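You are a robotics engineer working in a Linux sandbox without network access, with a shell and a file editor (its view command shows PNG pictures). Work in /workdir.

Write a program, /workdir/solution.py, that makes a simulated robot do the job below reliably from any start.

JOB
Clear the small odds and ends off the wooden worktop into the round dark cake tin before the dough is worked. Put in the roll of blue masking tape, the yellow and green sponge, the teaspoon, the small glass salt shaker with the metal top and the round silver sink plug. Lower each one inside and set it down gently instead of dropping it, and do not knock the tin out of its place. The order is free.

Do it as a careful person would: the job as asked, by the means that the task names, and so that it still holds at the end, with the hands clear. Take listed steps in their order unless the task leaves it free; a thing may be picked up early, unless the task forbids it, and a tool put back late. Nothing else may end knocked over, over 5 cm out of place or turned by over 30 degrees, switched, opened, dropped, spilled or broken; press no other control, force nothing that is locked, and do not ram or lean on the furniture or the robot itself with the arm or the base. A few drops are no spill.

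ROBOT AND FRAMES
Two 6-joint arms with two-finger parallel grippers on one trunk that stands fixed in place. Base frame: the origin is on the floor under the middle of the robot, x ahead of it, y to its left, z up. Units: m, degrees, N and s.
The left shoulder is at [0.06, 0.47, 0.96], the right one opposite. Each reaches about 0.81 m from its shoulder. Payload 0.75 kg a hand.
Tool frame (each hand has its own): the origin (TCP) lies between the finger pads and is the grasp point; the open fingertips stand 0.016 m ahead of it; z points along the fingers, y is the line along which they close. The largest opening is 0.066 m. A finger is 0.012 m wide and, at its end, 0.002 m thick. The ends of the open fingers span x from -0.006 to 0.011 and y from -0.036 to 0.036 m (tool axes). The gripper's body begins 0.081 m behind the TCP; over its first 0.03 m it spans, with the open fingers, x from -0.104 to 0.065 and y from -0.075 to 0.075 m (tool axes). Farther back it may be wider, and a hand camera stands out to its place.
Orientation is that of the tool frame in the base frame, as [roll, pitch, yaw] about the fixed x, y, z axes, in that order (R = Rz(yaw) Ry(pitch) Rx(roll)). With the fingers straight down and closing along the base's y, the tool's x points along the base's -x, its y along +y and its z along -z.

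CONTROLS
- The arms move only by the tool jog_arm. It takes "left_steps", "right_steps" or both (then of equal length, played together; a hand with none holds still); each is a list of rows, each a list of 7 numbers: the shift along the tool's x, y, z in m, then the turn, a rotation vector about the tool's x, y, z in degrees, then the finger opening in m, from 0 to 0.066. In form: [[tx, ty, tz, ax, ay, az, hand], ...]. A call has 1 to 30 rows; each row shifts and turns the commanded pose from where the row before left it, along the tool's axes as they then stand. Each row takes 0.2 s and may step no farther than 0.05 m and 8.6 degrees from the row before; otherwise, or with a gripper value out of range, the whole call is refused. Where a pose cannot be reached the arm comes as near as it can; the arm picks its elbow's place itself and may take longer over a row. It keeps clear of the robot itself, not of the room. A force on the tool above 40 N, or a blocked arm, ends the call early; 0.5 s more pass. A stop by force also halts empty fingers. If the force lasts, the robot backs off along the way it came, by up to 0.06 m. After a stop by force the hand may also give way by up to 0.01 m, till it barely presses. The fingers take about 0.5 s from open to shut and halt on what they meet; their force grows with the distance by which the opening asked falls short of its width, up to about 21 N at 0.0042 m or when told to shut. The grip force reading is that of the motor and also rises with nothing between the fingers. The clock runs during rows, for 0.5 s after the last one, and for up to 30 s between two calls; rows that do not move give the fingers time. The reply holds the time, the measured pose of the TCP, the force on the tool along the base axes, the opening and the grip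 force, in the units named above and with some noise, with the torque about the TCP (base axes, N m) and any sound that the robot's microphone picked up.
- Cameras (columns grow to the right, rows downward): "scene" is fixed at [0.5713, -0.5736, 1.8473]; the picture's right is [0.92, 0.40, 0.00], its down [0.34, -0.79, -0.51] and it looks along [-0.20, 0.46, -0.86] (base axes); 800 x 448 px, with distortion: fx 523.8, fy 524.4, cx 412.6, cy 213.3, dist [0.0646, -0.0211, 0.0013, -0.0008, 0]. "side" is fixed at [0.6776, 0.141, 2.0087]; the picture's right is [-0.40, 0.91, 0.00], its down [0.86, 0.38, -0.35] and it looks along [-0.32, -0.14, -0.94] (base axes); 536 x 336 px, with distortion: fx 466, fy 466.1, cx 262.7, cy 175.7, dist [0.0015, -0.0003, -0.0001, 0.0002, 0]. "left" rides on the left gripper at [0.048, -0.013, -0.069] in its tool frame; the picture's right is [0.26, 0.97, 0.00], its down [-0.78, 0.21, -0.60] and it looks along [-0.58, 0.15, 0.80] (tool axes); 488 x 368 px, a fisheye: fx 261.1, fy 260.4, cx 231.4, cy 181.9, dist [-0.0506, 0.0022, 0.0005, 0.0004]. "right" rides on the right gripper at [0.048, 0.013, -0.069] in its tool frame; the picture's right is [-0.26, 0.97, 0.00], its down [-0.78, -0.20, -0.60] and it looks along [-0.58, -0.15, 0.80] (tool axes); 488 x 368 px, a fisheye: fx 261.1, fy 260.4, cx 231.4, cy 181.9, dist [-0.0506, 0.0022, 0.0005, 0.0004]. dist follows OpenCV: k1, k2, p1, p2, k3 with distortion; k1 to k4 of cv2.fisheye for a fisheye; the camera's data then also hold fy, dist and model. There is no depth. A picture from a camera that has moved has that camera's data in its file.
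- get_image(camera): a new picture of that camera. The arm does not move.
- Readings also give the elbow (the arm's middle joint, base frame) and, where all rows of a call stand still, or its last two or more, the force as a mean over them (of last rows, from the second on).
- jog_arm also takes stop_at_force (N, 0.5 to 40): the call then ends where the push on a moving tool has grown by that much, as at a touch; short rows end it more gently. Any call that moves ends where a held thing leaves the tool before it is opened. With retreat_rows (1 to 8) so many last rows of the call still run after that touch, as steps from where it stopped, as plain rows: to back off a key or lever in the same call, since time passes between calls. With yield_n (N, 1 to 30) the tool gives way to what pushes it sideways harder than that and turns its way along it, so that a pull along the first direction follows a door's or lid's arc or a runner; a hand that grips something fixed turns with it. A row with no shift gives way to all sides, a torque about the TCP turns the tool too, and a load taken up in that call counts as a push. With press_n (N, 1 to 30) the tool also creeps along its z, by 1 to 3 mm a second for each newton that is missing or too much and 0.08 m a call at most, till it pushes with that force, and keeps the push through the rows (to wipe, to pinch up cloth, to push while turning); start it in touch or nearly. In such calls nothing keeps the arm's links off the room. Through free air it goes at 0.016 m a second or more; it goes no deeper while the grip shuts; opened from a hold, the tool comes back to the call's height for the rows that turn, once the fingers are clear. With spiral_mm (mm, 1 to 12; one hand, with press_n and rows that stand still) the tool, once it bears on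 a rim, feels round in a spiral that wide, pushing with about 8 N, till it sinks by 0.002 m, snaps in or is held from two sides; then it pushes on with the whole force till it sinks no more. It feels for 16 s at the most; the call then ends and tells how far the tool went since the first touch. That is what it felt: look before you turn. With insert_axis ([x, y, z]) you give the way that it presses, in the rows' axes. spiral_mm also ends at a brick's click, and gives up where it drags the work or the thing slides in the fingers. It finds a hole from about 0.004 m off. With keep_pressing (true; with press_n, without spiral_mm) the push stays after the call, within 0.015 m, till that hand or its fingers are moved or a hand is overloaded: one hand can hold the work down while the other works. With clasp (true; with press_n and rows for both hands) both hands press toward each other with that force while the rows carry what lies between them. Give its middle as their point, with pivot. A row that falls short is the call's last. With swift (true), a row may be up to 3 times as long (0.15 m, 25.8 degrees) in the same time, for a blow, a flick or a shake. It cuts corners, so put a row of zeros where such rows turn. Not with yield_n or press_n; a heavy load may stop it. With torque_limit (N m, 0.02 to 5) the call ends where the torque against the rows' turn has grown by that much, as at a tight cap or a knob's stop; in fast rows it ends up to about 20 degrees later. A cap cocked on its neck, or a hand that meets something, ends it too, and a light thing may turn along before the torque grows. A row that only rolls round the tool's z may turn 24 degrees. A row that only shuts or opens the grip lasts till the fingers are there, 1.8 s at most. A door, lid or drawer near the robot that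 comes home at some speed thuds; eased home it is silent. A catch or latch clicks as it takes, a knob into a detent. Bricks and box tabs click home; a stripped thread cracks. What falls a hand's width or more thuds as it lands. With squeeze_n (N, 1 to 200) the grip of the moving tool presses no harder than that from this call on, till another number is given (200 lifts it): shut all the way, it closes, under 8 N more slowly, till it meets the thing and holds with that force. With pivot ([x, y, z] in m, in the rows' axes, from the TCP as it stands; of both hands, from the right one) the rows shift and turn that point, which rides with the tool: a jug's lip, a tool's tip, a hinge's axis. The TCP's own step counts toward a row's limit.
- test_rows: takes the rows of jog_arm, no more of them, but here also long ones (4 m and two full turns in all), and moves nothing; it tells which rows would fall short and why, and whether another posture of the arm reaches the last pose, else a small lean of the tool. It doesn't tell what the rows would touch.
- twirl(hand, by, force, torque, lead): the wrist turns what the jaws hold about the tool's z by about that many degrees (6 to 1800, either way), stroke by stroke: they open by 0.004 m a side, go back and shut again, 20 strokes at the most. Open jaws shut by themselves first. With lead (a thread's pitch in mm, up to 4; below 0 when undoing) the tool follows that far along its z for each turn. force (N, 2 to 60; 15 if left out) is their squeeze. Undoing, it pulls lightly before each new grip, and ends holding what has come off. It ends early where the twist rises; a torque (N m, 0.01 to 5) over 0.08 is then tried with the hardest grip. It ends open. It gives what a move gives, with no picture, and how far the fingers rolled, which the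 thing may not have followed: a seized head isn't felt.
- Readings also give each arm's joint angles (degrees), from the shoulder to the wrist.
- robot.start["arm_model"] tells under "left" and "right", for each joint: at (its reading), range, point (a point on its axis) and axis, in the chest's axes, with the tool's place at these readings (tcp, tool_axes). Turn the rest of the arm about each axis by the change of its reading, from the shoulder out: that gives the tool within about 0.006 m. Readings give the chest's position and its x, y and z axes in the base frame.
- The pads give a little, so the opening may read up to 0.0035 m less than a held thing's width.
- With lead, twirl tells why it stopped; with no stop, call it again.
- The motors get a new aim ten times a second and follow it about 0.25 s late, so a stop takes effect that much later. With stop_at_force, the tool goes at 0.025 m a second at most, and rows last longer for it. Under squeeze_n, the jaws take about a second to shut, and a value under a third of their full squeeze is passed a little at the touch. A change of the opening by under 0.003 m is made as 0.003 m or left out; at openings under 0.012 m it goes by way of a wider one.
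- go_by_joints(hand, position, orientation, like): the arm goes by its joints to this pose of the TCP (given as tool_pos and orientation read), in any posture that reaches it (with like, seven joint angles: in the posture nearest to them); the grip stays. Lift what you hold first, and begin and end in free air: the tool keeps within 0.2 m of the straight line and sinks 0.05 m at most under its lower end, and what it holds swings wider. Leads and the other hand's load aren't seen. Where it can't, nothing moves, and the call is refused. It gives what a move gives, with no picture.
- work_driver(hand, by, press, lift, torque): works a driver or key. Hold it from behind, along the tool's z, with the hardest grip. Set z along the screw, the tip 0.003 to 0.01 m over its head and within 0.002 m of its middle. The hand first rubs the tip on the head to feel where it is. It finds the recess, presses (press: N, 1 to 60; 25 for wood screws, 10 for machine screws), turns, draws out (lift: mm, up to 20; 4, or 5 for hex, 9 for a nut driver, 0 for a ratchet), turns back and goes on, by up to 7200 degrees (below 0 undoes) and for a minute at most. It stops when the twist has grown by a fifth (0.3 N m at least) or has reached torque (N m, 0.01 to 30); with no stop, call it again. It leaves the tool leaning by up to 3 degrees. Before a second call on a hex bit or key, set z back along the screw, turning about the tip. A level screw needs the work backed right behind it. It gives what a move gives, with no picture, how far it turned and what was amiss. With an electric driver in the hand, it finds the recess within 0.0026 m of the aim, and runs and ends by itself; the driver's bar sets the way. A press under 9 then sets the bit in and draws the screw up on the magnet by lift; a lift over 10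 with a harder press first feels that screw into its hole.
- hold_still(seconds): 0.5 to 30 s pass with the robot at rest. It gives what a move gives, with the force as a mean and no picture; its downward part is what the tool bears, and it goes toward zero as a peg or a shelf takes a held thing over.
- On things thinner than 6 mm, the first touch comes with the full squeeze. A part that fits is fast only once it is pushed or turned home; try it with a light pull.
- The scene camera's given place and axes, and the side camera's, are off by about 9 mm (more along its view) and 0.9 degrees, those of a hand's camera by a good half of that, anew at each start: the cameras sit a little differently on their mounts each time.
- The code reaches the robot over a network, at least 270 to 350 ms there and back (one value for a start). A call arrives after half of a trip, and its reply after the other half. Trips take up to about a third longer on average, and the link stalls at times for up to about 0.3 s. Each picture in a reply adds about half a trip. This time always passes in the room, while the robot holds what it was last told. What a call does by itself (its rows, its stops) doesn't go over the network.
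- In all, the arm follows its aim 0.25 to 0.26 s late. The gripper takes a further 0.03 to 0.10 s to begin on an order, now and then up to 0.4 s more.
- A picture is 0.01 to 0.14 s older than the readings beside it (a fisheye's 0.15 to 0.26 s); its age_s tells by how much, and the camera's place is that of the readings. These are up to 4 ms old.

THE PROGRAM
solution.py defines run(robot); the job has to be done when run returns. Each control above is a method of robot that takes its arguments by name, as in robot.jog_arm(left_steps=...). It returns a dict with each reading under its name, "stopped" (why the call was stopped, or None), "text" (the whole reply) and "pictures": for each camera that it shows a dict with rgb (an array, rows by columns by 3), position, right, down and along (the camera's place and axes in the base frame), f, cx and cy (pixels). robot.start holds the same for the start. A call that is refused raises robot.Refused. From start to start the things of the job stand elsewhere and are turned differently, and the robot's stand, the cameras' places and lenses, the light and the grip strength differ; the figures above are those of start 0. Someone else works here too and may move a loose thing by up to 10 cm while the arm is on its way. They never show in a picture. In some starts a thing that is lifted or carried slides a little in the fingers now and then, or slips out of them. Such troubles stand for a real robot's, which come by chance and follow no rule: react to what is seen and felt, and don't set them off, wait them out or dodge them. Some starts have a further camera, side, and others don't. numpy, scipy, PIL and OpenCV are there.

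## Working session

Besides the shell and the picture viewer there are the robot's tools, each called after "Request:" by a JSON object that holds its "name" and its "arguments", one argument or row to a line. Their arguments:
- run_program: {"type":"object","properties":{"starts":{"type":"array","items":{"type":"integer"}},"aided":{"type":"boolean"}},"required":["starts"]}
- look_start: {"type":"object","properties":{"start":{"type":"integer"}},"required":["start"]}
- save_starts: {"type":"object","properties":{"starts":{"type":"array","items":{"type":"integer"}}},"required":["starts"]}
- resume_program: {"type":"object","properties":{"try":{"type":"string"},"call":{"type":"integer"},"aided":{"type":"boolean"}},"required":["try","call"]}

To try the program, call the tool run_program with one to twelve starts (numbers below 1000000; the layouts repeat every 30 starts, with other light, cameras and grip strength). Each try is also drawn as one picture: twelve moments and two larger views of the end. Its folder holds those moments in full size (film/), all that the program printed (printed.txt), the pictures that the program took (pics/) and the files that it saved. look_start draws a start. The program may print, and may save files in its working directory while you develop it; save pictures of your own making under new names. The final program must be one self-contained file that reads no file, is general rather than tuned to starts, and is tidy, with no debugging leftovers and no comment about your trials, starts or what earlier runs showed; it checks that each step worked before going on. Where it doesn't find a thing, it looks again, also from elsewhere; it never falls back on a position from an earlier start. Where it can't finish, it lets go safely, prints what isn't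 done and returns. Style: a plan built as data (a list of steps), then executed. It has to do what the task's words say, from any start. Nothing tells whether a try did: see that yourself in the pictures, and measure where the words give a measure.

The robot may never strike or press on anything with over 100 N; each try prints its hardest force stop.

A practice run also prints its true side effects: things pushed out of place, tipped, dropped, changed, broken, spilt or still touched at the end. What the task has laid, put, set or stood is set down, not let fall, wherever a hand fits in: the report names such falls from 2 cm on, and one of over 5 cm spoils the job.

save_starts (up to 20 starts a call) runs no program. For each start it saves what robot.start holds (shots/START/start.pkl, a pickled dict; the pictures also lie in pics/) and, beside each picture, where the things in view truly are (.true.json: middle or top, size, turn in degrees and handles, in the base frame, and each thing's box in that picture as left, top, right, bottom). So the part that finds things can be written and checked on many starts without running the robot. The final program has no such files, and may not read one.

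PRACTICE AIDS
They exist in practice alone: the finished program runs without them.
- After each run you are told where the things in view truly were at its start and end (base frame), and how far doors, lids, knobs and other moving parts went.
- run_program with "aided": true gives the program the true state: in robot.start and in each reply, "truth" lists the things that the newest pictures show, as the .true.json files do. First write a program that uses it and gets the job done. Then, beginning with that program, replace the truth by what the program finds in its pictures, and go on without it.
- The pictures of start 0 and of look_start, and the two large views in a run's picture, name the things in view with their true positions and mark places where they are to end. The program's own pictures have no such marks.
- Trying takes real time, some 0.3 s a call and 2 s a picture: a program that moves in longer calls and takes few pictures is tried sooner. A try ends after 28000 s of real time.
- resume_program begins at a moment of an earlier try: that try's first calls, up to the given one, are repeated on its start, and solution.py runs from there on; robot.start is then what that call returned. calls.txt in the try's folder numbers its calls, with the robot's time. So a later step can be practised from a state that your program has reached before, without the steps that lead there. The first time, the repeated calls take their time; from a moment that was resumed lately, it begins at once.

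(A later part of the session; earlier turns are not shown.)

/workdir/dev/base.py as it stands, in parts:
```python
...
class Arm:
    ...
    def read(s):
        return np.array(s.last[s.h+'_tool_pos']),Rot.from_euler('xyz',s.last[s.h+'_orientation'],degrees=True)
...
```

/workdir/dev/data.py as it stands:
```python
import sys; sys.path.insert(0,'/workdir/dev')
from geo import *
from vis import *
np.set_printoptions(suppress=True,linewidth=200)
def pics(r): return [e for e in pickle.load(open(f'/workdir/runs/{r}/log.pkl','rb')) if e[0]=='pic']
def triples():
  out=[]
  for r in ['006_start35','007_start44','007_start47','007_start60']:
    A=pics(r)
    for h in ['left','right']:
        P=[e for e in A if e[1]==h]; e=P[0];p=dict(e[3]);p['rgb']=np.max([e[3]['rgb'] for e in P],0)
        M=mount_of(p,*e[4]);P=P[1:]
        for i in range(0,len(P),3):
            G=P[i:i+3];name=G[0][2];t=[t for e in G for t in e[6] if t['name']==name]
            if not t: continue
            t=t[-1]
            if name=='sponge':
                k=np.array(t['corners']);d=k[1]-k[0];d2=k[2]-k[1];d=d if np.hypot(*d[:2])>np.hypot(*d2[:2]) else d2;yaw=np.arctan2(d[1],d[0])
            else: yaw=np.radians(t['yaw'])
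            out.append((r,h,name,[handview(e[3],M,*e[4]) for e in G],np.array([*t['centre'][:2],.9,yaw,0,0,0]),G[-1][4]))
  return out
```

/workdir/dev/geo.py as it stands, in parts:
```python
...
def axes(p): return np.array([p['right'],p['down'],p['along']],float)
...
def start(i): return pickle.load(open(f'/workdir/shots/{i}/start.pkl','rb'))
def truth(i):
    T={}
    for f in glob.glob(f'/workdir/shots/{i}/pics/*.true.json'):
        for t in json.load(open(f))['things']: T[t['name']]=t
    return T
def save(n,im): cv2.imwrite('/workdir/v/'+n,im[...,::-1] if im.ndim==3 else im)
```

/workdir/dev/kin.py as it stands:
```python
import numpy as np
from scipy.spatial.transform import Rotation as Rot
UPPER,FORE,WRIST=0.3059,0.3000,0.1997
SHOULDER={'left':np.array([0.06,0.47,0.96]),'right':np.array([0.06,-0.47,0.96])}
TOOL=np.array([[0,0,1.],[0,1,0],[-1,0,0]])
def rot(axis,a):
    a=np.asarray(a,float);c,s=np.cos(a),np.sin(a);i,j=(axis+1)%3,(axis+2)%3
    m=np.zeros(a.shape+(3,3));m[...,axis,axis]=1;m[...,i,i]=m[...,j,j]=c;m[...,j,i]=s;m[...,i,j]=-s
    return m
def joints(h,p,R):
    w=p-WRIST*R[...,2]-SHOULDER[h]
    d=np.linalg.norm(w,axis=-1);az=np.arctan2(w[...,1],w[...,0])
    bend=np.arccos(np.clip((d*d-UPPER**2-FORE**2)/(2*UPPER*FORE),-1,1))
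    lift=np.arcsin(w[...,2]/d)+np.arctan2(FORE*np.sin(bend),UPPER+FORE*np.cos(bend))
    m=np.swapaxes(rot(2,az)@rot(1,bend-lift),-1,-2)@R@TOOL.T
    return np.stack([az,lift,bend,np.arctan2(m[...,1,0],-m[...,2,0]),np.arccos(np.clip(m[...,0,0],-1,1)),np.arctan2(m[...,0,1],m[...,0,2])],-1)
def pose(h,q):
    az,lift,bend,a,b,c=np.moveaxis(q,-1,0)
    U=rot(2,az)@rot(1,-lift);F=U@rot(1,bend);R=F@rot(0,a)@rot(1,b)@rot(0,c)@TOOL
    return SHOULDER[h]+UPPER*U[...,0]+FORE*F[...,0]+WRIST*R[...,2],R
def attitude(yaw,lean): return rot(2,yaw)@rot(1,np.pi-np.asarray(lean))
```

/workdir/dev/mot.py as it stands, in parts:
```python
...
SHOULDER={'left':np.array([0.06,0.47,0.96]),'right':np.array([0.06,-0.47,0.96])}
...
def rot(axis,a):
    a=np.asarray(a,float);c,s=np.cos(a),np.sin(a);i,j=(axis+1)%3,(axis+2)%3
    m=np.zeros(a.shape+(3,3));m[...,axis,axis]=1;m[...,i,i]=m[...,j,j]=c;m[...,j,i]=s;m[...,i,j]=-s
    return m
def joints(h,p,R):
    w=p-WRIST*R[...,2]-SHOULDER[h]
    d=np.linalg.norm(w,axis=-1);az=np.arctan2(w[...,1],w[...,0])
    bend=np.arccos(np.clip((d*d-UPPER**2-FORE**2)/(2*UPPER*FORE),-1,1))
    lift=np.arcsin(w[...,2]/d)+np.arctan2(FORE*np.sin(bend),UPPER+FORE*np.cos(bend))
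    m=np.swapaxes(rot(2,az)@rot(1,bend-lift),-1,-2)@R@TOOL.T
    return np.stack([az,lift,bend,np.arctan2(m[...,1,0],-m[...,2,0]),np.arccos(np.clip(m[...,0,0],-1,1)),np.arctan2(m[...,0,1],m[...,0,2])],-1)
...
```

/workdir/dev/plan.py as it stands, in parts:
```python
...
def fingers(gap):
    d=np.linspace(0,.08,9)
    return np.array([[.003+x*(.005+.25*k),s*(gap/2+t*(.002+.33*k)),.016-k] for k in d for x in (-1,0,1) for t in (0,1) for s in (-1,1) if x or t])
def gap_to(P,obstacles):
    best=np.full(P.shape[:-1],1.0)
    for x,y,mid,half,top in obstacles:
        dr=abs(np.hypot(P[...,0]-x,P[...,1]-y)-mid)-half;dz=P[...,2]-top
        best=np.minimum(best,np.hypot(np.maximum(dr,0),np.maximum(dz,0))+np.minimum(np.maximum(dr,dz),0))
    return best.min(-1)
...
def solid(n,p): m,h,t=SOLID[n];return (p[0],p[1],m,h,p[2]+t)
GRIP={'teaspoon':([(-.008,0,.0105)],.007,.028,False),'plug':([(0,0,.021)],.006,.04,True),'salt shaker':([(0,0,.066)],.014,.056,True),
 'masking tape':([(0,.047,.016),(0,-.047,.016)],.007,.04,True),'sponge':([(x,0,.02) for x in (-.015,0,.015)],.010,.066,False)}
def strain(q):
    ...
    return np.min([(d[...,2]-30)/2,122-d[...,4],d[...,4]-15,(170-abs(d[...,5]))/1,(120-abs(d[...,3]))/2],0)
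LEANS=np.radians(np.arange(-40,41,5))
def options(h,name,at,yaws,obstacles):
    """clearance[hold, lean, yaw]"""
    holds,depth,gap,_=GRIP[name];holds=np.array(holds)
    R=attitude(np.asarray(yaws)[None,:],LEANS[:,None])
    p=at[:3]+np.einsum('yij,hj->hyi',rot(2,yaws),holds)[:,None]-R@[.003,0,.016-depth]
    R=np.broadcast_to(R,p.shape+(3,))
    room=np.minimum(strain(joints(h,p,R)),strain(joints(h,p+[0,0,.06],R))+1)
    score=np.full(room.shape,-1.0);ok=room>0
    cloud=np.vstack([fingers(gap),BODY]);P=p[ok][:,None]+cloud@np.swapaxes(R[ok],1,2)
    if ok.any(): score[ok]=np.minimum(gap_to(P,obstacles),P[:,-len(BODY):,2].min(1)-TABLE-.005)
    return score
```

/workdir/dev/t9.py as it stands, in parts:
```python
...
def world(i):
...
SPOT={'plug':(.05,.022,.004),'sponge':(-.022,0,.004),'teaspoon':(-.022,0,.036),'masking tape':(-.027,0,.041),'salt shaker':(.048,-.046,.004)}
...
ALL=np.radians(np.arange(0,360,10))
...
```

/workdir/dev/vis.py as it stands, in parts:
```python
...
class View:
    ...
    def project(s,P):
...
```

```bash
cd /workdir/dev; python - <<'E'
s=open('plan.py').read()
s=s.replace("-.076","-.078").replace("np.arange(-40,41,5)","np.arange(-45,46,5)")
s=s.replace("def options(h,name,at,yaws,obstacles):","def options(h,name,at,yaws,obstacles,rise=.06):").replace("p+[0,0,.06],R))+1)","p+[0,0,rise],R))+2)")
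s=s.replace("(x,0,.02) for x in (-.015,0,.015)","(x,0,.022) for x in (-.015,0,.015)").replace("[(0,0,.066)],.014","[(0,0,.069)],.012")
open('plan.py','w').write(s)
E
cat > t10.py <<'E'
from t9 import *
def spots(al): 
    sx=-.022-.011*abs(np.cos(al))
    return {'plug':(.05,.024+.008*abs(np.cos(al)),.004),'sponge':(sx,0,.004),'teaspoon':(sx+.004,0,.036),'masking tape':(min(sx,-.028),0,.041),'salt shaker':(.048,-.046,.004)}
for i in range(30):
    W=world(i);t0=time.time();picks={};left=dict(W);obs={};tin=W['cake tin'][:3]
    for n in SPOT:
        del left[n];obs[n]=[solid(k,v) for k,v in left.items()]
        picks[n]={h:options(h,n,W[n],ALL if GRIP[n][3] else W[n][3]+np.array([0,np.pi]),obs[n]).max(2) for h in SHOULDER}
    res=[]
    for m in (1,-1):
     for phi in np.radians(np.arange(0,360,30)):
      for al in np.radians([0,45,90,135]):
        sc=[];info=[];SP=spots(al)
        for n,s in SP.items():
            at=tin+rot(2,phi)@(np.array(s)*[1,m,1]);yaws=ALL[::2]
            if n=='sponge': yaws=phi+m*al+np.array([0,np.pi])
            if n=='teaspoon':
                sh=tin+rot(2,phi)@(np.array(SP['salt shaker'])*[1,m,1]);P=at+np.einsum('yij,pj->ypi',rot(2,ALL),np.array([[-.08,0,0],[-.06,0,0],[.06,0,0],[.04,.014,0],[.04,-.014,0]]))
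                yaws=ALL[gap_to(P,[solid('cake tin',tin),solid('salt shaker',sh)])>.009]
            best=(-9,'')
            for h in SHOULDER:
                pl=options(h,n,at,yaws,[o for o in obs[n] if o[4]>.95],.088-s[2]).max(2);pk=picks[n][h]
                for st in (0,1):
                    c=np.minimum(np.minimum(pl,pk if not st else 1),.016)-abs(LEANS)*1e-3-st*.007;k=np.unravel_index(c.argmax(),c.shape)
                    best=max(best,(c[k],f'{n[-4:]} {h[0]}{"*" if st else " "}{np.degrees(LEANS[k[1]]):3.0f} {pk[k]*1e3:4.0f}/{pl[k]*1e3:3.0f}'))
            sc.append(best[0]);info.append(best[1])
            if best[0]<-.002: break
        res.append((min(sc)+.3*np.mean(sc),m,round(np.degrees(phi)),round(np.degrees(al)),info))
    b=max(res);print(f'{i:2d} {b[0]*1e3:5.1f} {b[1]:2d} {b[2]:3d} {b[3]:3d}',' | '.join(b[4]),sum(r[0]>.011 for r in res),round(time.time()-t0,1))
E
time python t10.py
```

```text
 0   8.4 -1  60   0 plug r  45   37/  8 | onge r -25   64/  6 | poon r*-25 -1000/ 27 | tape l  25   66/ 33 | aker l -20  108/ 10 0 1.0
 1  16.1  1   0   0 plug r  25   72/ 25 | onge r  -5   43/ 17 | poon l -15   70/ 31 | tape l -10   92/ 25 | aker l  45   80/ 12 44 2.4
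 2  16.7  1   0  90 plug r -10   74/ 18 | onge r   0   55/ 18 | poon l  20   17/ 33 | tape l  15   78/ 22 | aker r  40   20/ 13 88 3.9
 3  12.7 -1  60  90 plug r -15   56/ 18 | onge r   0   84/ 18 | poon l  35   44/ 10 | tape l  35   49/ 20 | aker l -25  110/  9 49 2.7
 4  14.4 -1  60   0 plug r  35   55/ 17 | onge r -15   86/ 17 | poon l  25   60/ 27 | tape l -20   72/ 37 | aker l -15  131/ 10 10 1.9
 5  16.6  1 300   0 plug r  30   53/ 15 | onge r  45   35/ 18 | poon l  -5   39/ 43 | tape l  -5   93/ 17 | aker l  40   37/ 13 47 2.5
 6  17.3 -1   0  90 plug r -15   62/ 22 | onge r   0   73/ 18 | poon l  20   61/ 29 | tape l  20   73/ 20 | aker r -35   17/ 13 59 2.7
 7  17.4 -1  60   0 plug r  30   64/ 18 | onge r   5   80/ 17 | poon l  10   63/ 39 | tape l   0   90/ 29 | aker l   0   87/ 13 78 2.9
 8  17.3 -1 240  90 plug r -10   98/ 18 | onge r   0   90/ 18 | poon l -30   44/ 26 | tape l -25   61/ 17 | aker r -35   33/ 13 88 3.7
 9  16.5  1 300 135 plug r  30   64/ 15 | onge r  25   70/ 14 | poon l  -5   46/ 46 | tape l -10   92/ 16 | aker l  40   87/ 13 56 2.5
10  11.5  1 240 135 plug r -15   89/ 19 | onge r  -5   58/ 18 | poon r*  5 -1000/ 55 | tape l  35   49/ 17 | aker r*-10 -1000/ 15 13 2.3
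11  13.5 -1  60   0 plug r -15   78/ 18 | onge r -10   19/ 30 | poon l  30   14/ 18 | tape l  30   58/ 29 | aker l -20  121/ 10 56 3.0
12  13.7 -1  60  90 plug r -10   83/ 18 | onge r   0   86/ 18 | poon l -30   32/ 19 | tape l  30   58/ 29 | aker l -20  121/ 10 64 2.3
13  14.2 -1  60 135 plug r -15   43/ 19 | onge r   0   53/ 18 | poon l  25   12/ 27 | tape l  25   66/ 36 | aker l -15  131/ 10 56 2.6
14  13.0  1  30 135 plug r -20   50/ 21 | onge r   0   47/ 18 | poon r*  0 -1000/ 52 | tape l -40   25/ 16 | aker r  40   52/ 12 63 2.1
15  16.1  1   0 135 plug r -15   67/ 19 | onge r   0   93/ 18 | poon l  15   38/ 30 | tape l  10   82/ 16 | aker l  45   80/ 12 63 2.3
16  18.1 -1   0  90 plug r -10   98/ 18 | onge r   0   93/ 18 | poon l -10   68/ 44 | tape l   0   90/ 19 | aker r -30   34/ 14 94 2.6
17  16.7 -1 240 135 plug r -15   76/ 19 | onge r   0   59/ 18 | poon l  10   49/ 31 | tape l  -5   93/ 18 | aker l  40   89/ 13 84 3.3
18  11.4 -1 240   0 plug r -15   73/ 18 | onge r   0   57/ 29 | poon r -40   11/ 12 | tape l  40   40/ 13 | aker r*-10 -1000/ 15 48 3.0
19  18.1 -1   0  90 plug r -10   74/ 18 | onge r   0   93/ 18 | poon l  20   67/ 30 | tape l -15   83/ 22 | aker r -30   45/ 14 87 2.1
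20  12.8  1  30   0 plug r -10   76/ 17 | onge r   0   36/ 29 | poon r*  0 -1000/ 50 | tape l -45   12/ 11 | aker r  40   89/ 12 84 2.8
21  14.4 -1  60   0 plug r  25   66/ 22 | onge r   0   93/ 21 | poon l  25   61/ 27 | tape l  25   66/ 37 | aker l -15  131/ 10 20 1.5
22  16.1  1 240 135 plug r -15   87/ 19 | onge r   0   43/ 18 | poon l -40   20/ 13 | tape l  40   40/ 13 | aker r -15   38/ 15 96 3.0
23  16.6 -1   0   0 plug r  30   63/ 18 | onge r -10   38/ 22 | poon l -25   56/ 24 | tape l  20   73/ 20 | aker r  40   30/ 13 43 1.7
24  14.3  1 180  45 plug r  10   88/ 15 | onge r  15   81/ 17 | poon l  30   20/ 18 | tape l -25   61/ 36 | aker l -15  131/ 10 23 1.7
25  16.7  1   0   0 plug r  30   64/ 21 | onge r -15   86/ 17 | poon l -15   53/ 33 | tape l   5   86/ 17 | aker l  40   89/ 13 52 1.8
26  11.3  1 240   0 plug r -15   58/ 18 | onge r   0   16/ 29 | poon r*  0 -1000/ 47 | tape l  40   40/ 13 | aker r* 10 -1000/ 15 42 3.1
27   8.8 -1  60   0 plug r  45   37/  8 | onge r -25   13/  6 | poon l  25   38/ 27 | tape l  25   66/ 33 | aker l -20  121/ 10 0 0.8
28  15.6 -1  90   0 plug r  40   46/ 19 | onge r -20   76/ 12 | poon l   5   35/ 53 | tape l   0   90/ 49 | aker l -10  113/ 14 92 2.6
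29  15.6 -1  90   0 plug r  40   46/ 19 | onge r -20   69/ 12 | poon l  -5   45/ 37 | tape l   0   90/ 49 | aker l -10  140/ 14 92 2.8
real	1m13.835s
user	1m13.727s
sys	0m0.236s
```

```bash
cd /workdir/dev; cat > t11.py <<'E'
from data import *
ims=[]
for i in [0,4,5,7,8,9,13,22,27,28]:
    s=start(i);m=np.array(truth(i)['salt mill']['centre'])
    for c in ['right','scene','side']:
        p=s['pictures'][c];v=View(p);u=v.project(m+[0,0,.03])
        if 0<u[0]<p['rgb'].shape[1] and 0<u[1]<p['rgb'].shape[0] and len(ims)<15:
            k=4 if c!='right' else 2
            ims.append(cv2.resize(cv2.getRectSubPix(p['rgb'],(300//k,300//k),tuple(u.tolist())),None,fx=k,fy=k,interpolation=cv2.INTER_CUBIC))
while len(ims)%5: ims.append(ims[0]*0)
save('a.jpg',np.vstack([np.hstack(ims[i:i+5]) for i in range(0,len(ims),5)]))
E
python t11.py
```

```text
(no output)
```

View /workdir/v/a.jpg

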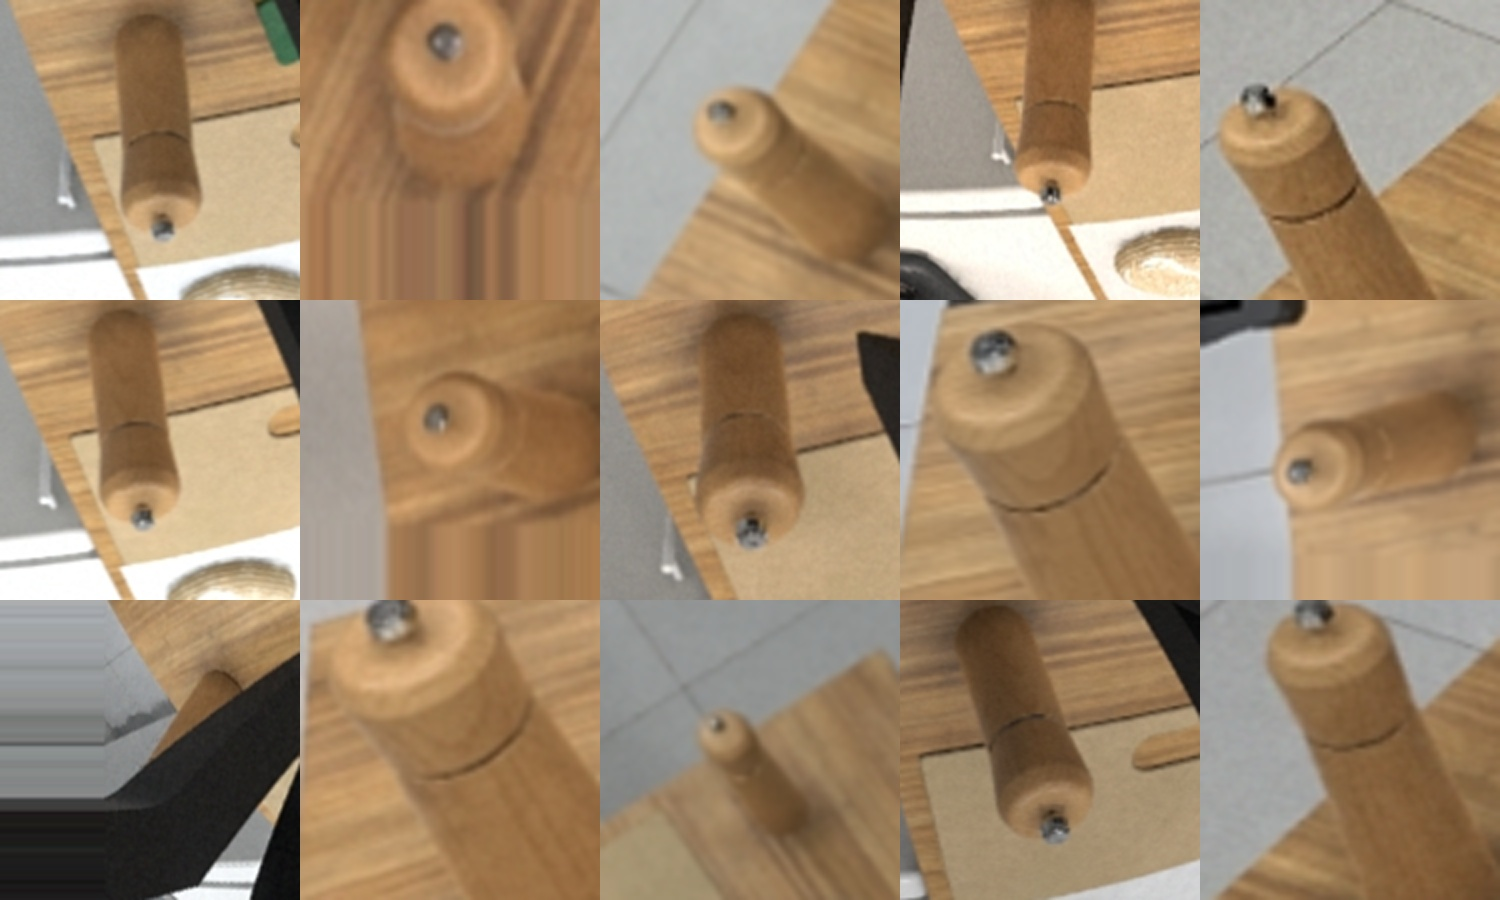

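```bash
cd /workdir/dev; python - <<'E'
from data import *
s=start(0)
print([k for k in s if k not in('pictures',)])
for j in s['arm_model']['left']['joints'] if 'joints' in s['arm_model']['left'] else [s['arm_model']['left']]: print(j)
p=s['pictures']['left'];im=p['rgb'].max(2);v,u=np.nonzero(cv2.GaussianBlur(im,(0,0),1.5)<8)
m=(v<100);print(np.percentile(np.hypot(u[m]-p['cx'],v[m]-p['cy']),[0,1,5]),p['f'])
for i in (3,9,17):
  p=start(i)['pictures']['right'];im=p['rgb'].max(2);v,u=np.nonzero(cv2.GaussianBlur(im,(0,0),1.5)<8)
  m=(v<70);print(np.percentile(np.hypot(u[m]-p['cx'],v[m]-p['cy']),[0,1,5]),p['f'],p['rgb'].shape)
E
```

```text
['stopped', 'text', 'time', 'left_tool_pos', 'left_orientation', 'left_ft_force', 'left_torque', 'left_gripper_width', 'left_gripper_force', 'left_joint angles', 'left_elbow', 'right_tool_pos', 'right_orientation', 'right_ft_force', 'right_torque', 'right_gripper_width', 'right_gripper_force', 'right_joint angles', 'right_elbow', 'chest position', 'chest axes', 'arm_model']
{'at': [59.47, 11.49, 0.0, 50.37, 0.01, 118.78, 59.45], 'range': [[-175.0, 175.0], [-104.0, 70.0], [0.0, 0.0], [2.0, 178.0], [-175.0, 175.0], [-105.0, 126.0], [-175.0, 175.0]], 'point': [[0.06, 0.47, -0.048], [0.06, 0.47, 0.0], [0.06, 0.47, 0.0], [0.12, 0.3683, 0.2821], [0.2096, 0.2164, 0.3765], [0.2544, 0.1404, 0.4236], [0.2537, 0.1414, 0.3189]], 'axis': [[0.0, 0.0, -1.0], [0.8614, 0.5079, 0.0], [0.0, 0.0, 0.0], [0.8614, 0.5079, 0.0], [-0.4479, 0.7596, -0.4716], [0.8614, 0.5079, -0.0001], [0.0058, -0.0096, 0.9999]], 'slides': [False, False, False, False, False, False, False], 'tcp': [0.2533, 0.1423, 0.2239], 'tool_axes': [[-1.0, -0.0003, 0.005], [-0.0002, 1.0, 0.0096], [-0.005, 0.0096, -0.9999]]}
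[276.44704737 277.00188073 278.17255425] 261.1
[276.26974138 277.07397207 278.56239875] 261.1 (368, 488, 3)
[277.33908848 278.25199011 278.91462852] 261.1 (368, 488, 3)
[173.16630735 276.18787039 278.34415738] 261.1 (368, 488, 3)
```

```bash
mkdir -p /workdir/src; cd /workdir/src; cat > a_shapes.py <<'E'
"""Clear the tape, sponge, teaspoon, salt shaker and plug off the worktop into the cake tin.

The things are found by fitting their outlines to the pictures. A plan then gives each one its
place in the tin: plug, sponge and shaker on the floor, spoon and tape on the sponge. Each step
picks one thing up under the eye of the hand camera and lowers it until it touches.

Lengths are in metres and angles in radians. A pose is [x, y, z, yaw] of the middle of a thing's foot.
"""

from dataclasses import dataclass

import cv2
import numpy as np
from scipy.spatial.transform import Rotation

TABLE = 0.90
TIN_FLOOR = 0.004
TIN_RIM = 0.075
UP = np.array([0.0, 0.0, 1.0])

TIN, MILL = "cake tin", "salt mill"
PLUG, SPONGE, SPOON, TAPE, SHAKER = "plug", "sponge", "teaspoon", "masking tape", "salt shaker"
ORDER = (PLUG, SPONGE, SPOON, TAPE, SHAKER)


class Setback(Exception):
    """A step did not go as planned."""


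# ---------------------------------------------------------------- geometry

def turn(axis, angle):
    """Rotation matrices about one coordinate axis."""
    angle = np.asarray(angle, float)
    i, j = (axis + 1) % 3, (axis + 2) % 3
    matrix = np.zeros(angle.shape + (3, 3))
    matrix[..., axis, axis] = 1
    matrix[..., i, i] = matrix[..., j, j] = np.cos(angle)
    matrix[..., j, i] = np.sin(angle)
    matrix[..., i, j] = -np.sin(angle)
    return matrix


def spin(vector):
    return Rotation.from_rotvec(vector).as_matrix()


def placed(points, pose):
    """Points of a thing, moved to one pose or to each of several."""
    return points @ turn(2, -pose[..., 3]) + pose[..., None, :3]


def apart(a, b):
    return float(np.hypot(a[0] - b[0], a[1] - b[1]))


def circle(radius, z, count=48):
    angle = (np.arange(count) + 0.5) * 2 * np.pi / count
    return np.c_[radius * np.cos(angle), radius * np.sin(angle), np.full(count, z)]


def rounded_box(half_x, half_y, radius, z):
    corners = circle(radius, z, 32)
    return corners + np.sign(corners) * [half_x - radius, half_y - radius, 0]


def mirrored(half):
    """A closed loop from one side of it, given in millimetres."""
    half = np.array(half) / 1000
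    return np.vstack([half, half[-2:0:-1] * [1, -1, 1]])


def patch(corner, first, second, step=0.011):
    """Points that cover the parallelogram spanned from a corner by its two neighbours."""
    corner = np.array(corner)
    a, b = (np.linspace(0, end - corner, int(np.linalg.norm(end - corner) / step) + 2) for end in (first, second))
    return (corner + a[:, None] + b).reshape(-1, 3)


def clearance(points, solids):
    """Least distance of a cloud from upright rings and cylinders: (x, y, middle radius, half width, top)."""
    least = np.ones(points.shape[:-2])
    for x, y, middle, half, top in solids:
        beside = np.abs(np.hypot(points[..., 0] - x, points[..., 1] - y) - middle) - half
        above = points[..., 2] - top
        distance = np.hypot(np.maximum(beside, 0), np.maximum(above, 0)) + np.minimum(np.maximum(beside, above), 0)
        least = np.minimum(least, distance.min(-1))
    return least


# ---------------------------------------------------------------- the things

@dataclass(frozen=True)
class Outline:
    """An edge of a colour: one loop, or the hull of several. With sign -1 the colour lies outside."""
    colour: str
    loops: tuple
    sign: int = 1


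@dataclass(frozen=True)
class Shape:
    """How a thing looks and what room it takes. It looks the same after each period of yaw; 0 is round."""
    outlines: tuple
    solids: tuple
    period: float = 0.0

    @property
    def height(self):
        return max(solid[4] for solid in self.solids)

    @property
    def skin(self):
        return np.vstack([circle(middle + half, z, 6 + int(300 * (middle + half))) + [x, y, 0]
                          for x, y, middle, half, top in self.solids for z in (0, top)])


@dataclass(frozen=True)
class Grip:
    """Where the pads take a thing (x, y, z, yaw of the hand), how far from the fingertips, and how hard."""
    holds: tuple
    depth: float
    opening: float
    widths: tuple
    squeeze: float = 200


SPOON_EDGE = mirrored([(58, 0, 8.2), (54, 6.8, 8), (45, 11, 7.4), (33, 14, 6.7), (22, 11.5, 9), (15, 5.3, 10.5),
                       (10, 1.8, 11.2), (0, 1.3, 11.9), (-7, 1.6, 12.3), (-22, 2.3, 11), (-32, 2.7, 5.6),
                       (-52, 3.4, 2.3), (-74, 4.2, 0.8), (-80, 3.4, 0.6), (-82, 0, 0.5)])

SHAPES = {
    TIN: Shape((Outline("dark", (circle(0.099, 0), circle(0.104, TIN_RIM))),), ((0, 0, 0.101, 0.003, TIN_RIM),)),
    MILL: Shape((Outline("brown", tuple(circle(0.027, z) for z in (0.005, 0.06, 0.11, 0.16))),),
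                ((0, 0, 0, 0.028, 0.18),)),
    TAPE: Shape((Outline("blue", (circle(0.0555, 0), circle(0.0555, 0.025))),
                 Outline("blue", (circle(0.0415, 0.025),), -1)), ((0, 0, 0.047, 0.009, 0.025),)),
    SPONGE: Shape((Outline("green", tuple(rounded_box(0.0466, 0.0317, 0.008, z) for z in (0.024, 0.03))),),
                  tuple((x, y, 0, 0.016, 0.031) for x in (-0.031, 0, 0.031) for y in (-0.016, 0.016)), np.pi),
    PLUG: Shape((Outline("metal", (circle(0.0332, 0.005),)),), ((0, 0, 0, 0.034, 0.008), (0, 0, 0, 0.009, 0.027))),
    SHAKER: Shape((Outline("metal", (circle(0.0154, 0.076),)),), ((0, 0, 0, 0.021, 0.088),)),
    SPOON: Shape((Outline("metal", (SPOON_EDGE,)),),
                 ((0.043, 0, 0, 0.015, 0.009), (0.028, 0, 0, 0.015, 0.011), (-0.005, 0, 0, 0.005, 0.014),
                  (-0.03, 0, 0, 0.005, 0.008), (-0.055, 0, 0, 0.005, 0.004), (-0.077, 0, 0, 0.005, 0.003)), 2 * np.pi),
}

GRIPS = {
    PLUG: Grip(((0, 0, 0.021, 0),), 0.006, 0.04, (0.008, 0.024)),
    SPONGE: Grip(tuple((x, 0, 0.021, yaw) for x in (0, -0.013, 0.013) for yaw in (0, np.pi)),
                 0.01, 0.066, (0.015, 0.064), 8),
    SPOON: Grip(((-0.012, 0, 0.0105, 0), (-0.012, 0, 0.0105, np.pi)), 0.007, 0.028, (0.0005, 0.01)),
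    TAPE: Grip(((0, 0.047, 0.016, 0), (0, -0.047, 0.016, 0)), 0.007, 0.04, (0.011, 0.024)),
    SHAKER: Grip(((0, 0, 0.069, 0),), 0.012, 0.056, (0.025, 0.044)),
}


def solids_of(poses):
    """The room that things take, from their poses by name."""
    return [(*placed(np.array([[x, y, 0]]), pose)[0, :2], middle, half, pose[2] + top)
            for name, pose in poses.items() for x, y, middle, half, top in SHAPES[name].solids]


E
cat > b_arm.py <<'E'
# ---------------------------------------------------------------- arm and gripper

SHOULDERS = {"left": np.array([0.06, 0.47, 0.96]), "right": np.array([0.06, -0.47, 0.96])}
UPPER_ARM, FOREARM, WRIST = 0.3059, 0.3, 0.1997
LEAST_BEND = np.radians(26)
WIDE_OPEN = 0.066
FINGERTIP = np.array([0.003, 0, 0.016])

HAND_BODY = np.vstack([
    patch((-0.022, -0.075, -0.078), (0.026, -0.075, -0.078), (-0.022, 0.075, -0.078)),
    patch((-0.022, -0.075, -0.11), (0.026, -0.075, -0.11), (-0.022, 0.075, -0.11), 0.03),
    patch((-0.04, -0.04, -0.085), (0.04, -0.04, -0.085), (-0.04, 0.04, -0.085), 0.02),
    patch((0.04, -0.028, -0.07), (0.065, -0.028, -0.081), (0.04, 0.028, -0.07)),
    patch((-0.04, -0.025, -0.1), (-0.095, -0.025, -0.092), (-0.04, 0.025, -0.1)),
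    patch((-0.105, -0.025, -0.1), (-0.115, -0.025, -0.14), (-0.105, 0.025, -0.1), 0.02),
    *(circle(0.045, z, 10) for z in (-0.12, -0.16, -0.2, -0.24))])


def finger_points(opening):
    return FINGERTIP + np.array([[x * (0.005 + 0.25 * back), side * (opening / 2 + y * (0.002 + 0.33 * back)), -back]
                                 for side in (-1, 1) for back in np.linspace(0, 0.08, 9)
                                 for x, y in ((-1, 0), (1, 0), (-1, 1), (0, 1), (1, 1))])


def hand_points(opening):
    return np.vstack([finger_points(opening), HAND_BODY])


def attitude(yaw, lean):
    """Fingers down, closing along a level line, and tipped about that line toward the yaw."""
    return turn(2, yaw) @ turn(1, np.pi - np.asarray(lean))


def joints_for(side, position, rotation, least_bend=0.0):
    """Swing, lift, elbow bend, forearm roll, wrist pitch and wrist roll for a tool pose."""
    wrist = position - WRIST * rotation[..., 2] - SHOULDERS[side]
    distance = np.linalg.norm(wrist, axis=-1)
    swing = np.arctan2(wrist[..., 1], wrist[..., 0])
    cosine = (distance ** 2 - UPPER_ARM ** 2 - FOREARM ** 2) / (2 * UPPER_ARM * FOREARM)
    bend = np.maximum(np.arccos(np.clip(cosine, -1, 1)), least_bend)
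    lift = np.arcsin(wrist[..., 2] / distance) + np.arctan2(FOREARM * np.sin(bend), UPPER_ARM + FOREARM * np.cos(bend))
    rest = turn(1, lift - bend) @ turn(2, -swing) @ rotation @ turn(1, -np.pi / 2)
    return np.stack([swing, lift, bend, np.arctan2(rest[..., 1, 0], -rest[..., 2, 0]),
                     np.arccos(np.clip(rest[..., 0, 0], -1, 1)), np.arctan2(rest[..., 0, 1], rest[..., 0, 2])], -1)


def tool_at(side, joints):
    swing, lift, bend, roll, pitch, twist = np.moveaxis(joints, -1, 0)
    upper = turn(2, swing) @ turn(1, -lift)
    fore = upper @ turn(1, bend)
    tool = fore @ turn(0, roll) @ turn(1, pitch) @ turn(0, twist) @ turn(1, np.pi / 2)
    return SHOULDERS[side] + UPPER_ARM * upper[..., 0] + FOREARM * fore[..., 0] + WRIST * tool[..., 2], tool


def joint_room(joints):
    """Degrees by which a posture stays inside the range in which the arm moves freely."""
    _, _, bend, roll, pitch, twist = np.moveaxis(np.degrees(joints), -1, 0)
    return np.min([bend - 30, 120 - np.abs(roll), pitch - 15, 119 - pitch, 166 - np.abs(twist)], axis=0)


def joint_play(joints):
    """How far each joint sags from its command, and how far friction lets it trail."""
    level = np.cos(joints[1] - joints[2])
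    load = 0.55 * np.cos(joints[1]) + 0.45 * level
    return np.radians([0, 1.8 * load, -0.45 * level, 0, 0, 0]), np.radians([0.17, 0.3 + 1.15 * load, 0.42, 0.15, 0.22, 0.18])


E
cat > c_vision.py <<'E'
# ---------------------------------------------------------------- vision

WORKSPACE = ((0.12, 0.72), (-0.72, 0.72))
MAP_STEP = 0.002
FINGERS = tuple(
    Outline("finger", tuple(np.array([[x, side * (WIDE_OPEN / 2 + y), z] for x in span for y in (0, thickness)])
                            for span, thickness, z in (((-0.002, 0.0078), 0.0012, 0.0165),
                                                       ((-0.008, 0.0159), 0.0102, -0.0155))))
    for side in (-1, 1))


class View:
    """A picture with its camera. The camera may truly be tilted a little about the pivot."""

    def __init__(self, picture, origin=None, axes=None, pivot=None):
        self.picture = picture
        self.origin = np.array(picture["position"]) if origin is None else origin
        self.axes = np.array([picture[key] for key in ("right", "down", "along")]) if axes is None else axes
        self.pivot = self.origin if pivot is None else pivot
        rows, columns = np.indices(picture["rgb"].shape[:2])
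        lens = 1.03 * picture["f"] if picture["model"] == "fisheye" else np.inf
        self.hidden = (np.hypot(columns - picture["cx"], rows - picture["cy"]) > lens).astype(np.uint8)
        self.maps = {}

    def project(self, points, tilt=(0, 0, 0)):
        picture, k = self.picture, self.picture["dist"]
        x, y, z = np.moveaxis(((points - self.pivot) @ spin(tilt) + self.pivot - self.origin) @ self.axes.T, -1, 0)
        if picture["model"] == "fisheye":
            radius = np.hypot(x, y) + 1e-9
            angle = np.arctan2(radius, z)
            scale = angle * np.polyval([*k[::-1], 1], angle ** 2) / radius
            x, y = x * scale, y * scale
        else:
            x, y = x / z, y / z
            square = x * x + y * y
            scale = np.polyval([k[4], k[1], k[0], 1], square) + 2 * (k[2] * y + k[3] * x)
            x, y = x * scale + k[3] * square, y * scale + k[2] * square
        return np.stack([x * picture["f"] + picture["cx"], y * picture["fy"] + picture["cy"]], -1)

    def hide(self, points):
        """Leave out what a convex body covers."""
        hull = cv2.convexHull(np.round(self.project(points)).astype(np.int32))
        cv2.fillConvexPoly(self.hidden, hull, 1)
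        cv2.polylines(self.hidden, [hull], True, 1, 4)
        self.maps.clear()

    def evidence(self, colour):
        """How much each pixel has a colour, from 0 to 1, judged against the wood; NaN where hidden."""
        if colour not in self.maps:
            red, green, blue = cv2.split(cv2.GaussianBlur(self.picture["rgb"].astype(np.float32), (0, 0), 0.7))
            warmth = (red - blue) / (red + blue + 20)
            wood = (warmth > 0.15) & (red > 80)
            wood_warmth, wood_red = (np.median(warmth[wood]), np.median(red[wood])) if wood.any() else (0.3, 170)
            other = np.maximum(red, blue)
            value = {
                "blue": lambda: (-warmth - 0.05) / 0.2,
                "green": lambda: (green - other) / (green + other + 20) / 0.12,
                "metal": lambda: (wood_warmth - warmth - 0.05) / 0.2,
                "dark": lambda: np.log(0.8 * wood_red / (red + 5)) / 0.8,
                "brown": lambda: np.minimum((warmth - wood_warmth + 0.35 * np.log(wood_red / (red + 5))) / 0.2,
                                            (warmth - wood_warmth + 0.1) / 0.1),
                "finger": lambda: 1.2 - red / 150,
            }[colour]()
            self.maps[colour] = np.where(self.hidden, np.nan, np.clip(value, 0, 1)).astype(np.float32)
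        return self.maps[colour]

    def sample(self, colour, pixels):
        return cv2.remap(self.evidence(colour), pixels.astype(np.float32), None, cv2.INTER_LINEAR, borderValue=np.nan)


@dataclass
class Sighting:
    """A fitted pose, the camera's tilt that goes with it, and the share of the outline that was met."""
    pose: np.ndarray
    tilt: np.ndarray
    quality: float


def pixels_of(view, points, state):
    return view.project(placed(points, state), state[4:])


def trace(view, outline, state, count=64):
    """Evenly spread points of an outline as the camera sees it, with outward normals in the picture."""
    points = np.vstack(outline.loops)
    pixels = pixels_of(view, points, state)
    if len(outline.loops) == 1:
        order = np.arange(len(points))[::-1]
    else:
        order = cv2.convexHull(pixels.astype(np.float32), returnPoints=False)[:, 0]
    order = np.r_[order, order[0]]
    run = np.r_[0, np.cumsum(np.linalg.norm(np.diff(pixels[order], axis=0), axis=1))]
    along = (np.arange(count) + 0.5) / count * run[-1] + np.array([[-1], [0], [1]])
    before, middle, after = np.stack([np.interp(along % run[-1], run, axis) for axis in points[order].T], -1)
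    tangent = pixels_of(view, after, state) - pixels_of(view, before, state)
    return middle, tangent[:, ::-1] * [1, -1] / (np.linalg.norm(tangent, axis=1, keepdims=True) + 1e-9)


def match_edges(view, outline, state, reach):
    """Look for the colour's edge across the outline, up to so many pixels to either side."""
    points, normals = trace(view, outline, state)
    pixels = pixels_of(view, points, state)
    offsets = np.arange(-reach - 2, reach + 2.1, 0.5)
    profile = outline.sign * view.sample(outline.colour, pixels[:, None] + offsets[:, None] * normals[:, None])
    drop = np.lib.stride_tricks.sliding_window_view(profile, 9, axis=1) @ np.array([1, 1, 1, 1, 0, -1, -1, -1, -1]) / 4
    offsets = offsets[4:-4]
    seen = np.isfinite(drop[:, len(offsets) // 2])
    drop = np.nan_to_num(drop)
    best = np.argmax(drop * (1 - 0.3 * (offsets / reach) ** 2), axis=1)[:, None]
    peak = np.take_along_axis(drop, best, 1)
    weight = np.maximum(drop - 0.6 * peak, 0) * (np.abs(offsets - offsets[best]) <= 2) + 1e-9 * (offsets == 0)
    edge = (pixels * normals).sum(1) + weight @ offsets / weight.sum(1)
    return view, points, normals, edge, np.clip((peak[:, 0] - 0.15) / 0.3, 0, 1), seen


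def fit(views, outlines, prior, spread, start=None, reaches=(10, 7, 5, 3, 3)):
    """Fit a pose and the camera's tilt (seven numbers) to the edges in the views."""
    state = np.array(prior if start is None else start, float)
    stiffness = np.maximum(spread, 1e-6) ** -2.0
    for reach in reaches:
        matches = [match_edges(view, outline, state, reach) for view in views for outline in outlines]
        misses = [np.concatenate([(pixels_of(view, points, state + nudge) * normals).sum(1) - edge
                                  for view, points, normals, edge, _, _ in matches])
                  for nudge in 1e-4 * np.eye(8, 7, -1)]
        miss, slope = misses[0], (np.array(misses[1:]) - misses[0]).T / 1e-4
        strength, seen = (np.concatenate([match[i] for match in matches]) for i in (4, 5))
        step = np.zeros(7)
        for scale in (reach, reach / 2, reach / 3, reach / 3):
            weight = 2 * strength / reach ** 2 / (1 + ((miss + slope @ step) / scale) ** 2) ** 2
            step = np.linalg.solve(slope.T * weight @ slope + np.diag(stiffness),
                                   stiffness * (prior - state) - slope.T @ (weight * miss))
        state += step
    met = (strength * (np.abs(miss + slope @ step) < 1.5)).reshape(len(views), -1).sum(1)
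    in_sight = np.maximum(seen.reshape(len(views), -1).sum(1), 0.6 * len(seen) / len(views))
    return Sighting(state[:4], state[4:], float((met / in_sight).min()))


def search(view, shape, region, level, tilt, count=3):
    """The best places for a shape that stands at a level, by correlation on maps of its loops' planes."""
    xs, ys = (np.arange(low - 0.1, high + 0.1, MAP_STEP) for low, high in region)
    grid = np.stack([*np.meshgrid(xs, ys, indexing="ij"), np.zeros((len(xs), len(ys)))], -1)
    layers = []
    for outline in shape.outlines:
        for loop in outline.loops:
            value = view.sample(outline.colour, view.project(grid + (level + loop[:, 2].mean()) * UP, tilt))
            seen, value = np.isfinite(value).astype(np.float32), np.nan_to_num(value)
            surround = cv2.GaussianBlur(value, (0, 0), 5) / (cv2.GaussianBlur(seen, (0, 0), 5) + 1e-6)
            layers.append((loop, outline.sign * (value - surround) * seen))
    yaws = np.arange(0, shape.period or 0.1, np.radians(7.5))
    scores = np.zeros((len(yaws), len(xs), len(ys)), np.float32)
    for score, yaw in zip(scores, yaws):
        for loop, contrast in layers:
            corners = (loop @ turn(2, -yaw))[:, 1::-1] / MAP_STEP
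            half = int(np.abs(corners).max()) + 12
            fine = cv2.fillPoly(np.zeros((8 * half + 4,) * 2, np.float32), [np.round(4 * (corners + half) + 1.5).astype(np.int32)], 1)
            mask = cv2.resize(fine, None, fx=0.25, fy=0.25, interpolation=cv2.INTER_AREA)
            ideal = (mask * (mask - cv2.GaussianBlur(mask, (0, 0), 5))).sum()
            score += cv2.filter2D(contrast, -1, mask / ideal / len(layers), borderType=cv2.BORDER_CONSTANT)
    best, turned = scores.max(0), scores.argmax(0)
    margin = round(0.1 / MAP_STEP)
    peaks = (best == cv2.dilate(best, np.ones((15, 15)))) & np.pad(np.ones(np.subtract(best.shape, 2 * margin), bool), margin)
    ranked = sorted(zip(*np.nonzero(peaks)), key=lambda cell: -best[cell])[:count]
    return [(float(best[i, j]), np.array([xs[i], ys[j], level, yaws[turned[i, j]]])) for i, j in ranked]


def calibrate(picture, origin, axes):
    """The hand camera's true place and axes in the tool frame, from the outline of the open fingers."""
    view = View(picture, origin, axes)
    spread = np.array([0.005, 0.005, 0.006, 0, 0.01, 0.01, 0.01])
    found = max((fit([view], FINGERS, np.zeros(7), spread, [x, y, z, 0, 0, 0, 0], (16, 12, 8, 5, 3, 3, 3))
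                 for x in (-0.005, 0.005) for y in (-0.004, 0.004) for z in (-0.006, 0.006)),
                key=lambda sighting: sighting.quality)
    return origin - found.pose[:3], axes @ spin(found.tilt).T, found.quality


E
cat a_shapes.py b_arm.py c_vision.py > ../dev/lib.py; cd ../dev; cat > t12.py <<'E'
from lib import *
import geo,time,sys,pickle
from t9 import world
np.set_printoptions(suppress=True,linewidth=200)
def tw(i):
    W=world(i);s=W[SPOON];s[:2]+=0.012*np.array([np.cos(s[3]),np.sin(s[3])]);return W
def views(i):
    s=geo.start(i)
    for c,p in s['pictures'].items():
        v=View(p)
        if c in SHOULDERS:
            pos=np.array(s[c+'_tool_pos']);R=Rotation.from_euler('xyz',s[c+'_orientation'],degrees=True).as_matrix()
            o,a,q=calibrate(p,R.T@(v.origin-pos),v.axes@R);v=View(p,pos+R@o,a@R.T,pos)
            for f in finger_points(.066).reshape(2,-1,3): v.hide(f@R.T+pos)
        yield c,v
if __name__=='__main__':
  R=[]
  for i in range(30):
    W=tw(i)
    for c,v in views(i):
        for n,sh in SHAPES.items():
            for k,(sc,pose) in enumerate(search(v,sh,WORKSPACE,TABLE,(0,0,0))):
                f=fit([v],sh.outlines,np.r_[pose,0,0,0],np.array([.01,.01,.005,.15 if sh.period else 0,0,0,0])+(np.r_[0,0,0,0,.03,.03,0] if c in SHOULDERS else 0),reaches=(6,4,3,3))
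                d={m:apart(f.pose,W[m]) for m in W};near=min(d,key=d.get)
                R.append((i,c,n,k,sc,f.quality,d.get(n,9),near if d[near]<.06 else '-',f.pose))
  pickle.dump(R,open('det.pkl','wb'))
E
cat > t13.py <<'E'
import pickle,numpy as np
R=pickle.load(open('det.pkl','rb'))
for n in dict.fromkeys(r[2] for r in R):
  for cs in (['scene'],['side'],['left','right']):
    A=[r for r in R if r[2]==n and r[1] in cs];G=[r for r in A if r[6]<.045 and r[4]>.12];B=sorted([r for r in A if r[6]>=.045],key=lambda r:-r[4]*r[5])
    print(f'{n:12s} {cs[0]:5s} top {sum(r[3]==0 for r in G):2d} err {np.percentile([r[6]*1e3 for r in G] or [0],[50,100]).round()} sc {np.percentile([r[4] for r in G] or [0],[0,15,50]).round(2)} q {np.percentile([r[5] for r in G] or [0],[0,15,50]).round(2)} false',' '.join(f'{r[4]:.2f}/{r[5]:.2f}{r[7][-4:]}' for r in B[:4]),'| other',' '.join([f'{r[4]:.2f}/{r[5]:.2f}@{r[8][0]:.2f},{r[8][1]:.2f}' for r in B if r[7]=='-'][:2]))
E
time python t12.py; python t13.py
```

```text
cake tin     scene top 30 err [20. 43.] sc [0.17 0.19 0.27] q [0.02 0.08 0.62] false 0.15/0.21- 0.15/0.16- 0.15/0.16- 0.14/0.16- | other 0.15/0.21@0.16,0.50 0.15/0.16@0.20,-0.30
cake tin     side  top 30 err [ 9. 41.] sc [0.18 0.27 0.39] q [0.1  0.68 0.87] false 0.19/0.23- 0.14/0.30- 0.14/0.28- 0.16/0.22- | other 0.19/0.23@0.19,-0.69 0.14/0.30@0.28,-0.69
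cake tin     left  top 46 err [ 9. 29.] sc [0.12 0.16 0.22] q [0.25 0.58 0.83] false 0.13/0.29- 0.13/0.26- 0.13/0.26- 0.08/0.39- | other 0.13/0.29@0.12,0.29 0.13/0.26@0.12,0.33
salt mill    scene top 13 err [21. 44.] sc [0.15 0.19 0.22] q [0.09 0.19 0.25] false 0.26/0.55- 0.29/0.45- 0.22/0.43- 0.28/0.32- | other 0.26/0.55@0.42,-0.62 0.29/0.45@0.44,-0.50
salt mill    side  top 12 err [26. 43.] sc [0.19 0.2  0.22] q [0.15 0.22 0.35] false 0.30/0.59- 0.30/0.58- 0.25/0.64tape 0.27/0.52mill | other 0.30/0.59@0.45,-0.50 0.30/0.58@0.46,-0.53
salt mill    left  top  8 err [20. 42.] sc [0.17 0.22 0.28] q [0.2  0.27 0.31] false 0.22/0.60mill 0.21/0.60- 0.19/0.56- 0.29/0.35mill | other 0.21/0.60@0.43,-0.64 0.19/0.56@0.38,-0.47
masking tape scene top 30 err [14. 43.] sc [0.13 0.49 0.57] q [0.76 0.9  1.  ] false 0.12/0.84tape 0.15/0.09tape 0.07/0.14- 0.07/0.12- | other 0.07/0.14@0.37,0.42 0.07/0.12@0.37,0.47
masking tape side  top 30 err [ 9. 16.] sc [0.26 0.52 0.59] q [0.7  0.91 1.  ] false 0.06/0.17- 0.06/0.16- 0.07/0.15- 0.08/0.11- | other 0.06/0.17@0.38,0.41 0.06/0.16@0.49,0.35
masking tape left  top 29 err [15. 38.] sc [0.13 0.16 0.27] q [0.2  0.41 0.71] false 0.28/0.56tape 0.09/0.22tape 0.08/0.24- 0.08/0.21tape | other 0.08/0.24@0.43,0.29 0.07/0.13@0.40,0.37
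sponge       scene top 29 err [16. 38.] sc [0.46 0.76 0.84] q [0.47 1.   1.  ] false 0.60/1.00onge 0.04/0.01- 0.02/0.01- 0.02/0.01- | other 0.04/0.01@0.19,0.37 0.02/0.01@0.31,0.16
sponge       side  top 30 err [ 9. 17.] sc [0.63 0.74 0.84] q [0.78 0.95 1.  ] false 0.01/0.00- 0.02/0.00- 0.02/0.00- 0.01/0.00- | other 0.01/0.00@0.22,-0.62 0.02/0.00@0.16,0.27
sponge       left  top 23 err [15. 37.] sc [0.13 0.22 0.34] q [0.23 0.41 0.66] false 0.23/0.49onge 0.11/0.26onge 0.12/0.16- 0.13/0.10- | other 0.12/0.16@0.39,-0.15 0.13/0.10@0.48,-0.24
plug         scene top 22 err [15. 41.] sc [0.24 0.42 0.66] q [0.44 0.75 1.  ] false 0.50/0.72onge 0.49/0.70onge 0.52/0.66- 0.53/0.61onge | other 0.52/0.66@0.45,-0.38 0.51/0.64@0.48,-0.40
plug         side  top 20 err [ 8. 18.] sc [0.36 0.48 0.64] q [0.67 0.95 1.  ] false 0.48/0.89- 0.52/0.75onge 0.53/0.73onge 0.53/0.73onge | other 0.48/0.89@0.35,-0.17 0.46/0.81@0.37,0.11
plug         left  top 33 err [13. 33.] sc [0.23 0.44 0.67] q [0.44 0.73 1.  ] false 0.43/0.87plug 0.37/0.94tape 0.41/0.62onge 0.34/0.73onge | other 0.35/0.41@0.41,0.33 0.35/0.36@0.32,0.72
salt shaker  scene top  6 err [19. 35.] sc [0.49 0.52 0.58] q [0.72 0.75 0.84] false 0.60/0.85- 0.65/0.66- 0.59/0.65- 0.59/0.63- | other 0.60/0.85@0.48,0.03 0.65/0.66@0.50,0.10
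salt shaker  side  top  3 err [10. 18.] sc [0.47 0.48 0.51] q [0.73 0.76 0.78] false 0.54/0.68- 0.51/0.71- 0.54/0.67poon 0.50/0.71poon | other 0.54/0.68@0.45,0.21 0.51/0.71@0.43,0.30
salt shaker  left  top 35 err [14. 41.] sc [0.34 0.49 0.6 ] q [0.25 0.6  0.89] false 0.62/0.63poon 0.51/0.76onge 0.49/0.74- 0.50/0.67onge | other 0.49/0.74@0.38,-0.22 0.53/0.62@0.43,-0.33
teaspoon     scene top 11 err [10. 32.] sc [0.38 0.39 0.46] q [0.52 0.59 0.78] false 0.41/0.48- 0.42/0.42plug 0.40/0.44- 0.39/0.42- | other 0.41/0.48@0.35,0.22 0.40/0.44@0.33,0.24
teaspoon     side  top  9 err [ 9. 19.] sc [0.35 0.36 0.4 ] q [0.39 0.47 0.61] false 0.40/0.48tape 0.39/0.45tape 0.37/0.44tape 0.36/0.42tape | other 0.35/0.41@0.50,-0.63 0.37/0.37@0.37,0.20
teaspoon     left  top 27 err [17. 41.] sc [0.31 0.39 0.46] q [0.34 0.53 0.75] false 0.49/0.49- 0.45/0.53- 0.45/0.51- 0.47/0.48- | other 0.49/0.49@0.25,-0.02 0.45/0.53@0.22,-0.13
real	3m13.434s
user	3m8.391s
sys	0m6.384s
```

```bash
cd /workdir/dev; cat > t14.py <<'E'
from t12 import *
rows=[]
xs,ys=np.arange(.2,.62,.002),np.arange(.55,-.45,-.002)
g=np.stack([*np.meshgrid(xs[::-1],ys,indexing='ij'),np.full((len(xs),len(ys)),.91)],-1)
for i in (2,10,15,21):
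    r=[]
    for c,v in views(i):
        if c=='right': continue
        e=v.sample('metal',v.project(g));im=np.where(np.isfinite(e)[...,None],e[...,None]*255,[0,0,120]).astype(np.uint8);cv2.putText(im,c,(2,14),0,.5,(255,0,0))
        r.append(im)
    rows.append(np.hstack(r))
geo.save('a.jpg',np.vstack(rows))
E
python t14.py
```

```text
(no output)
```

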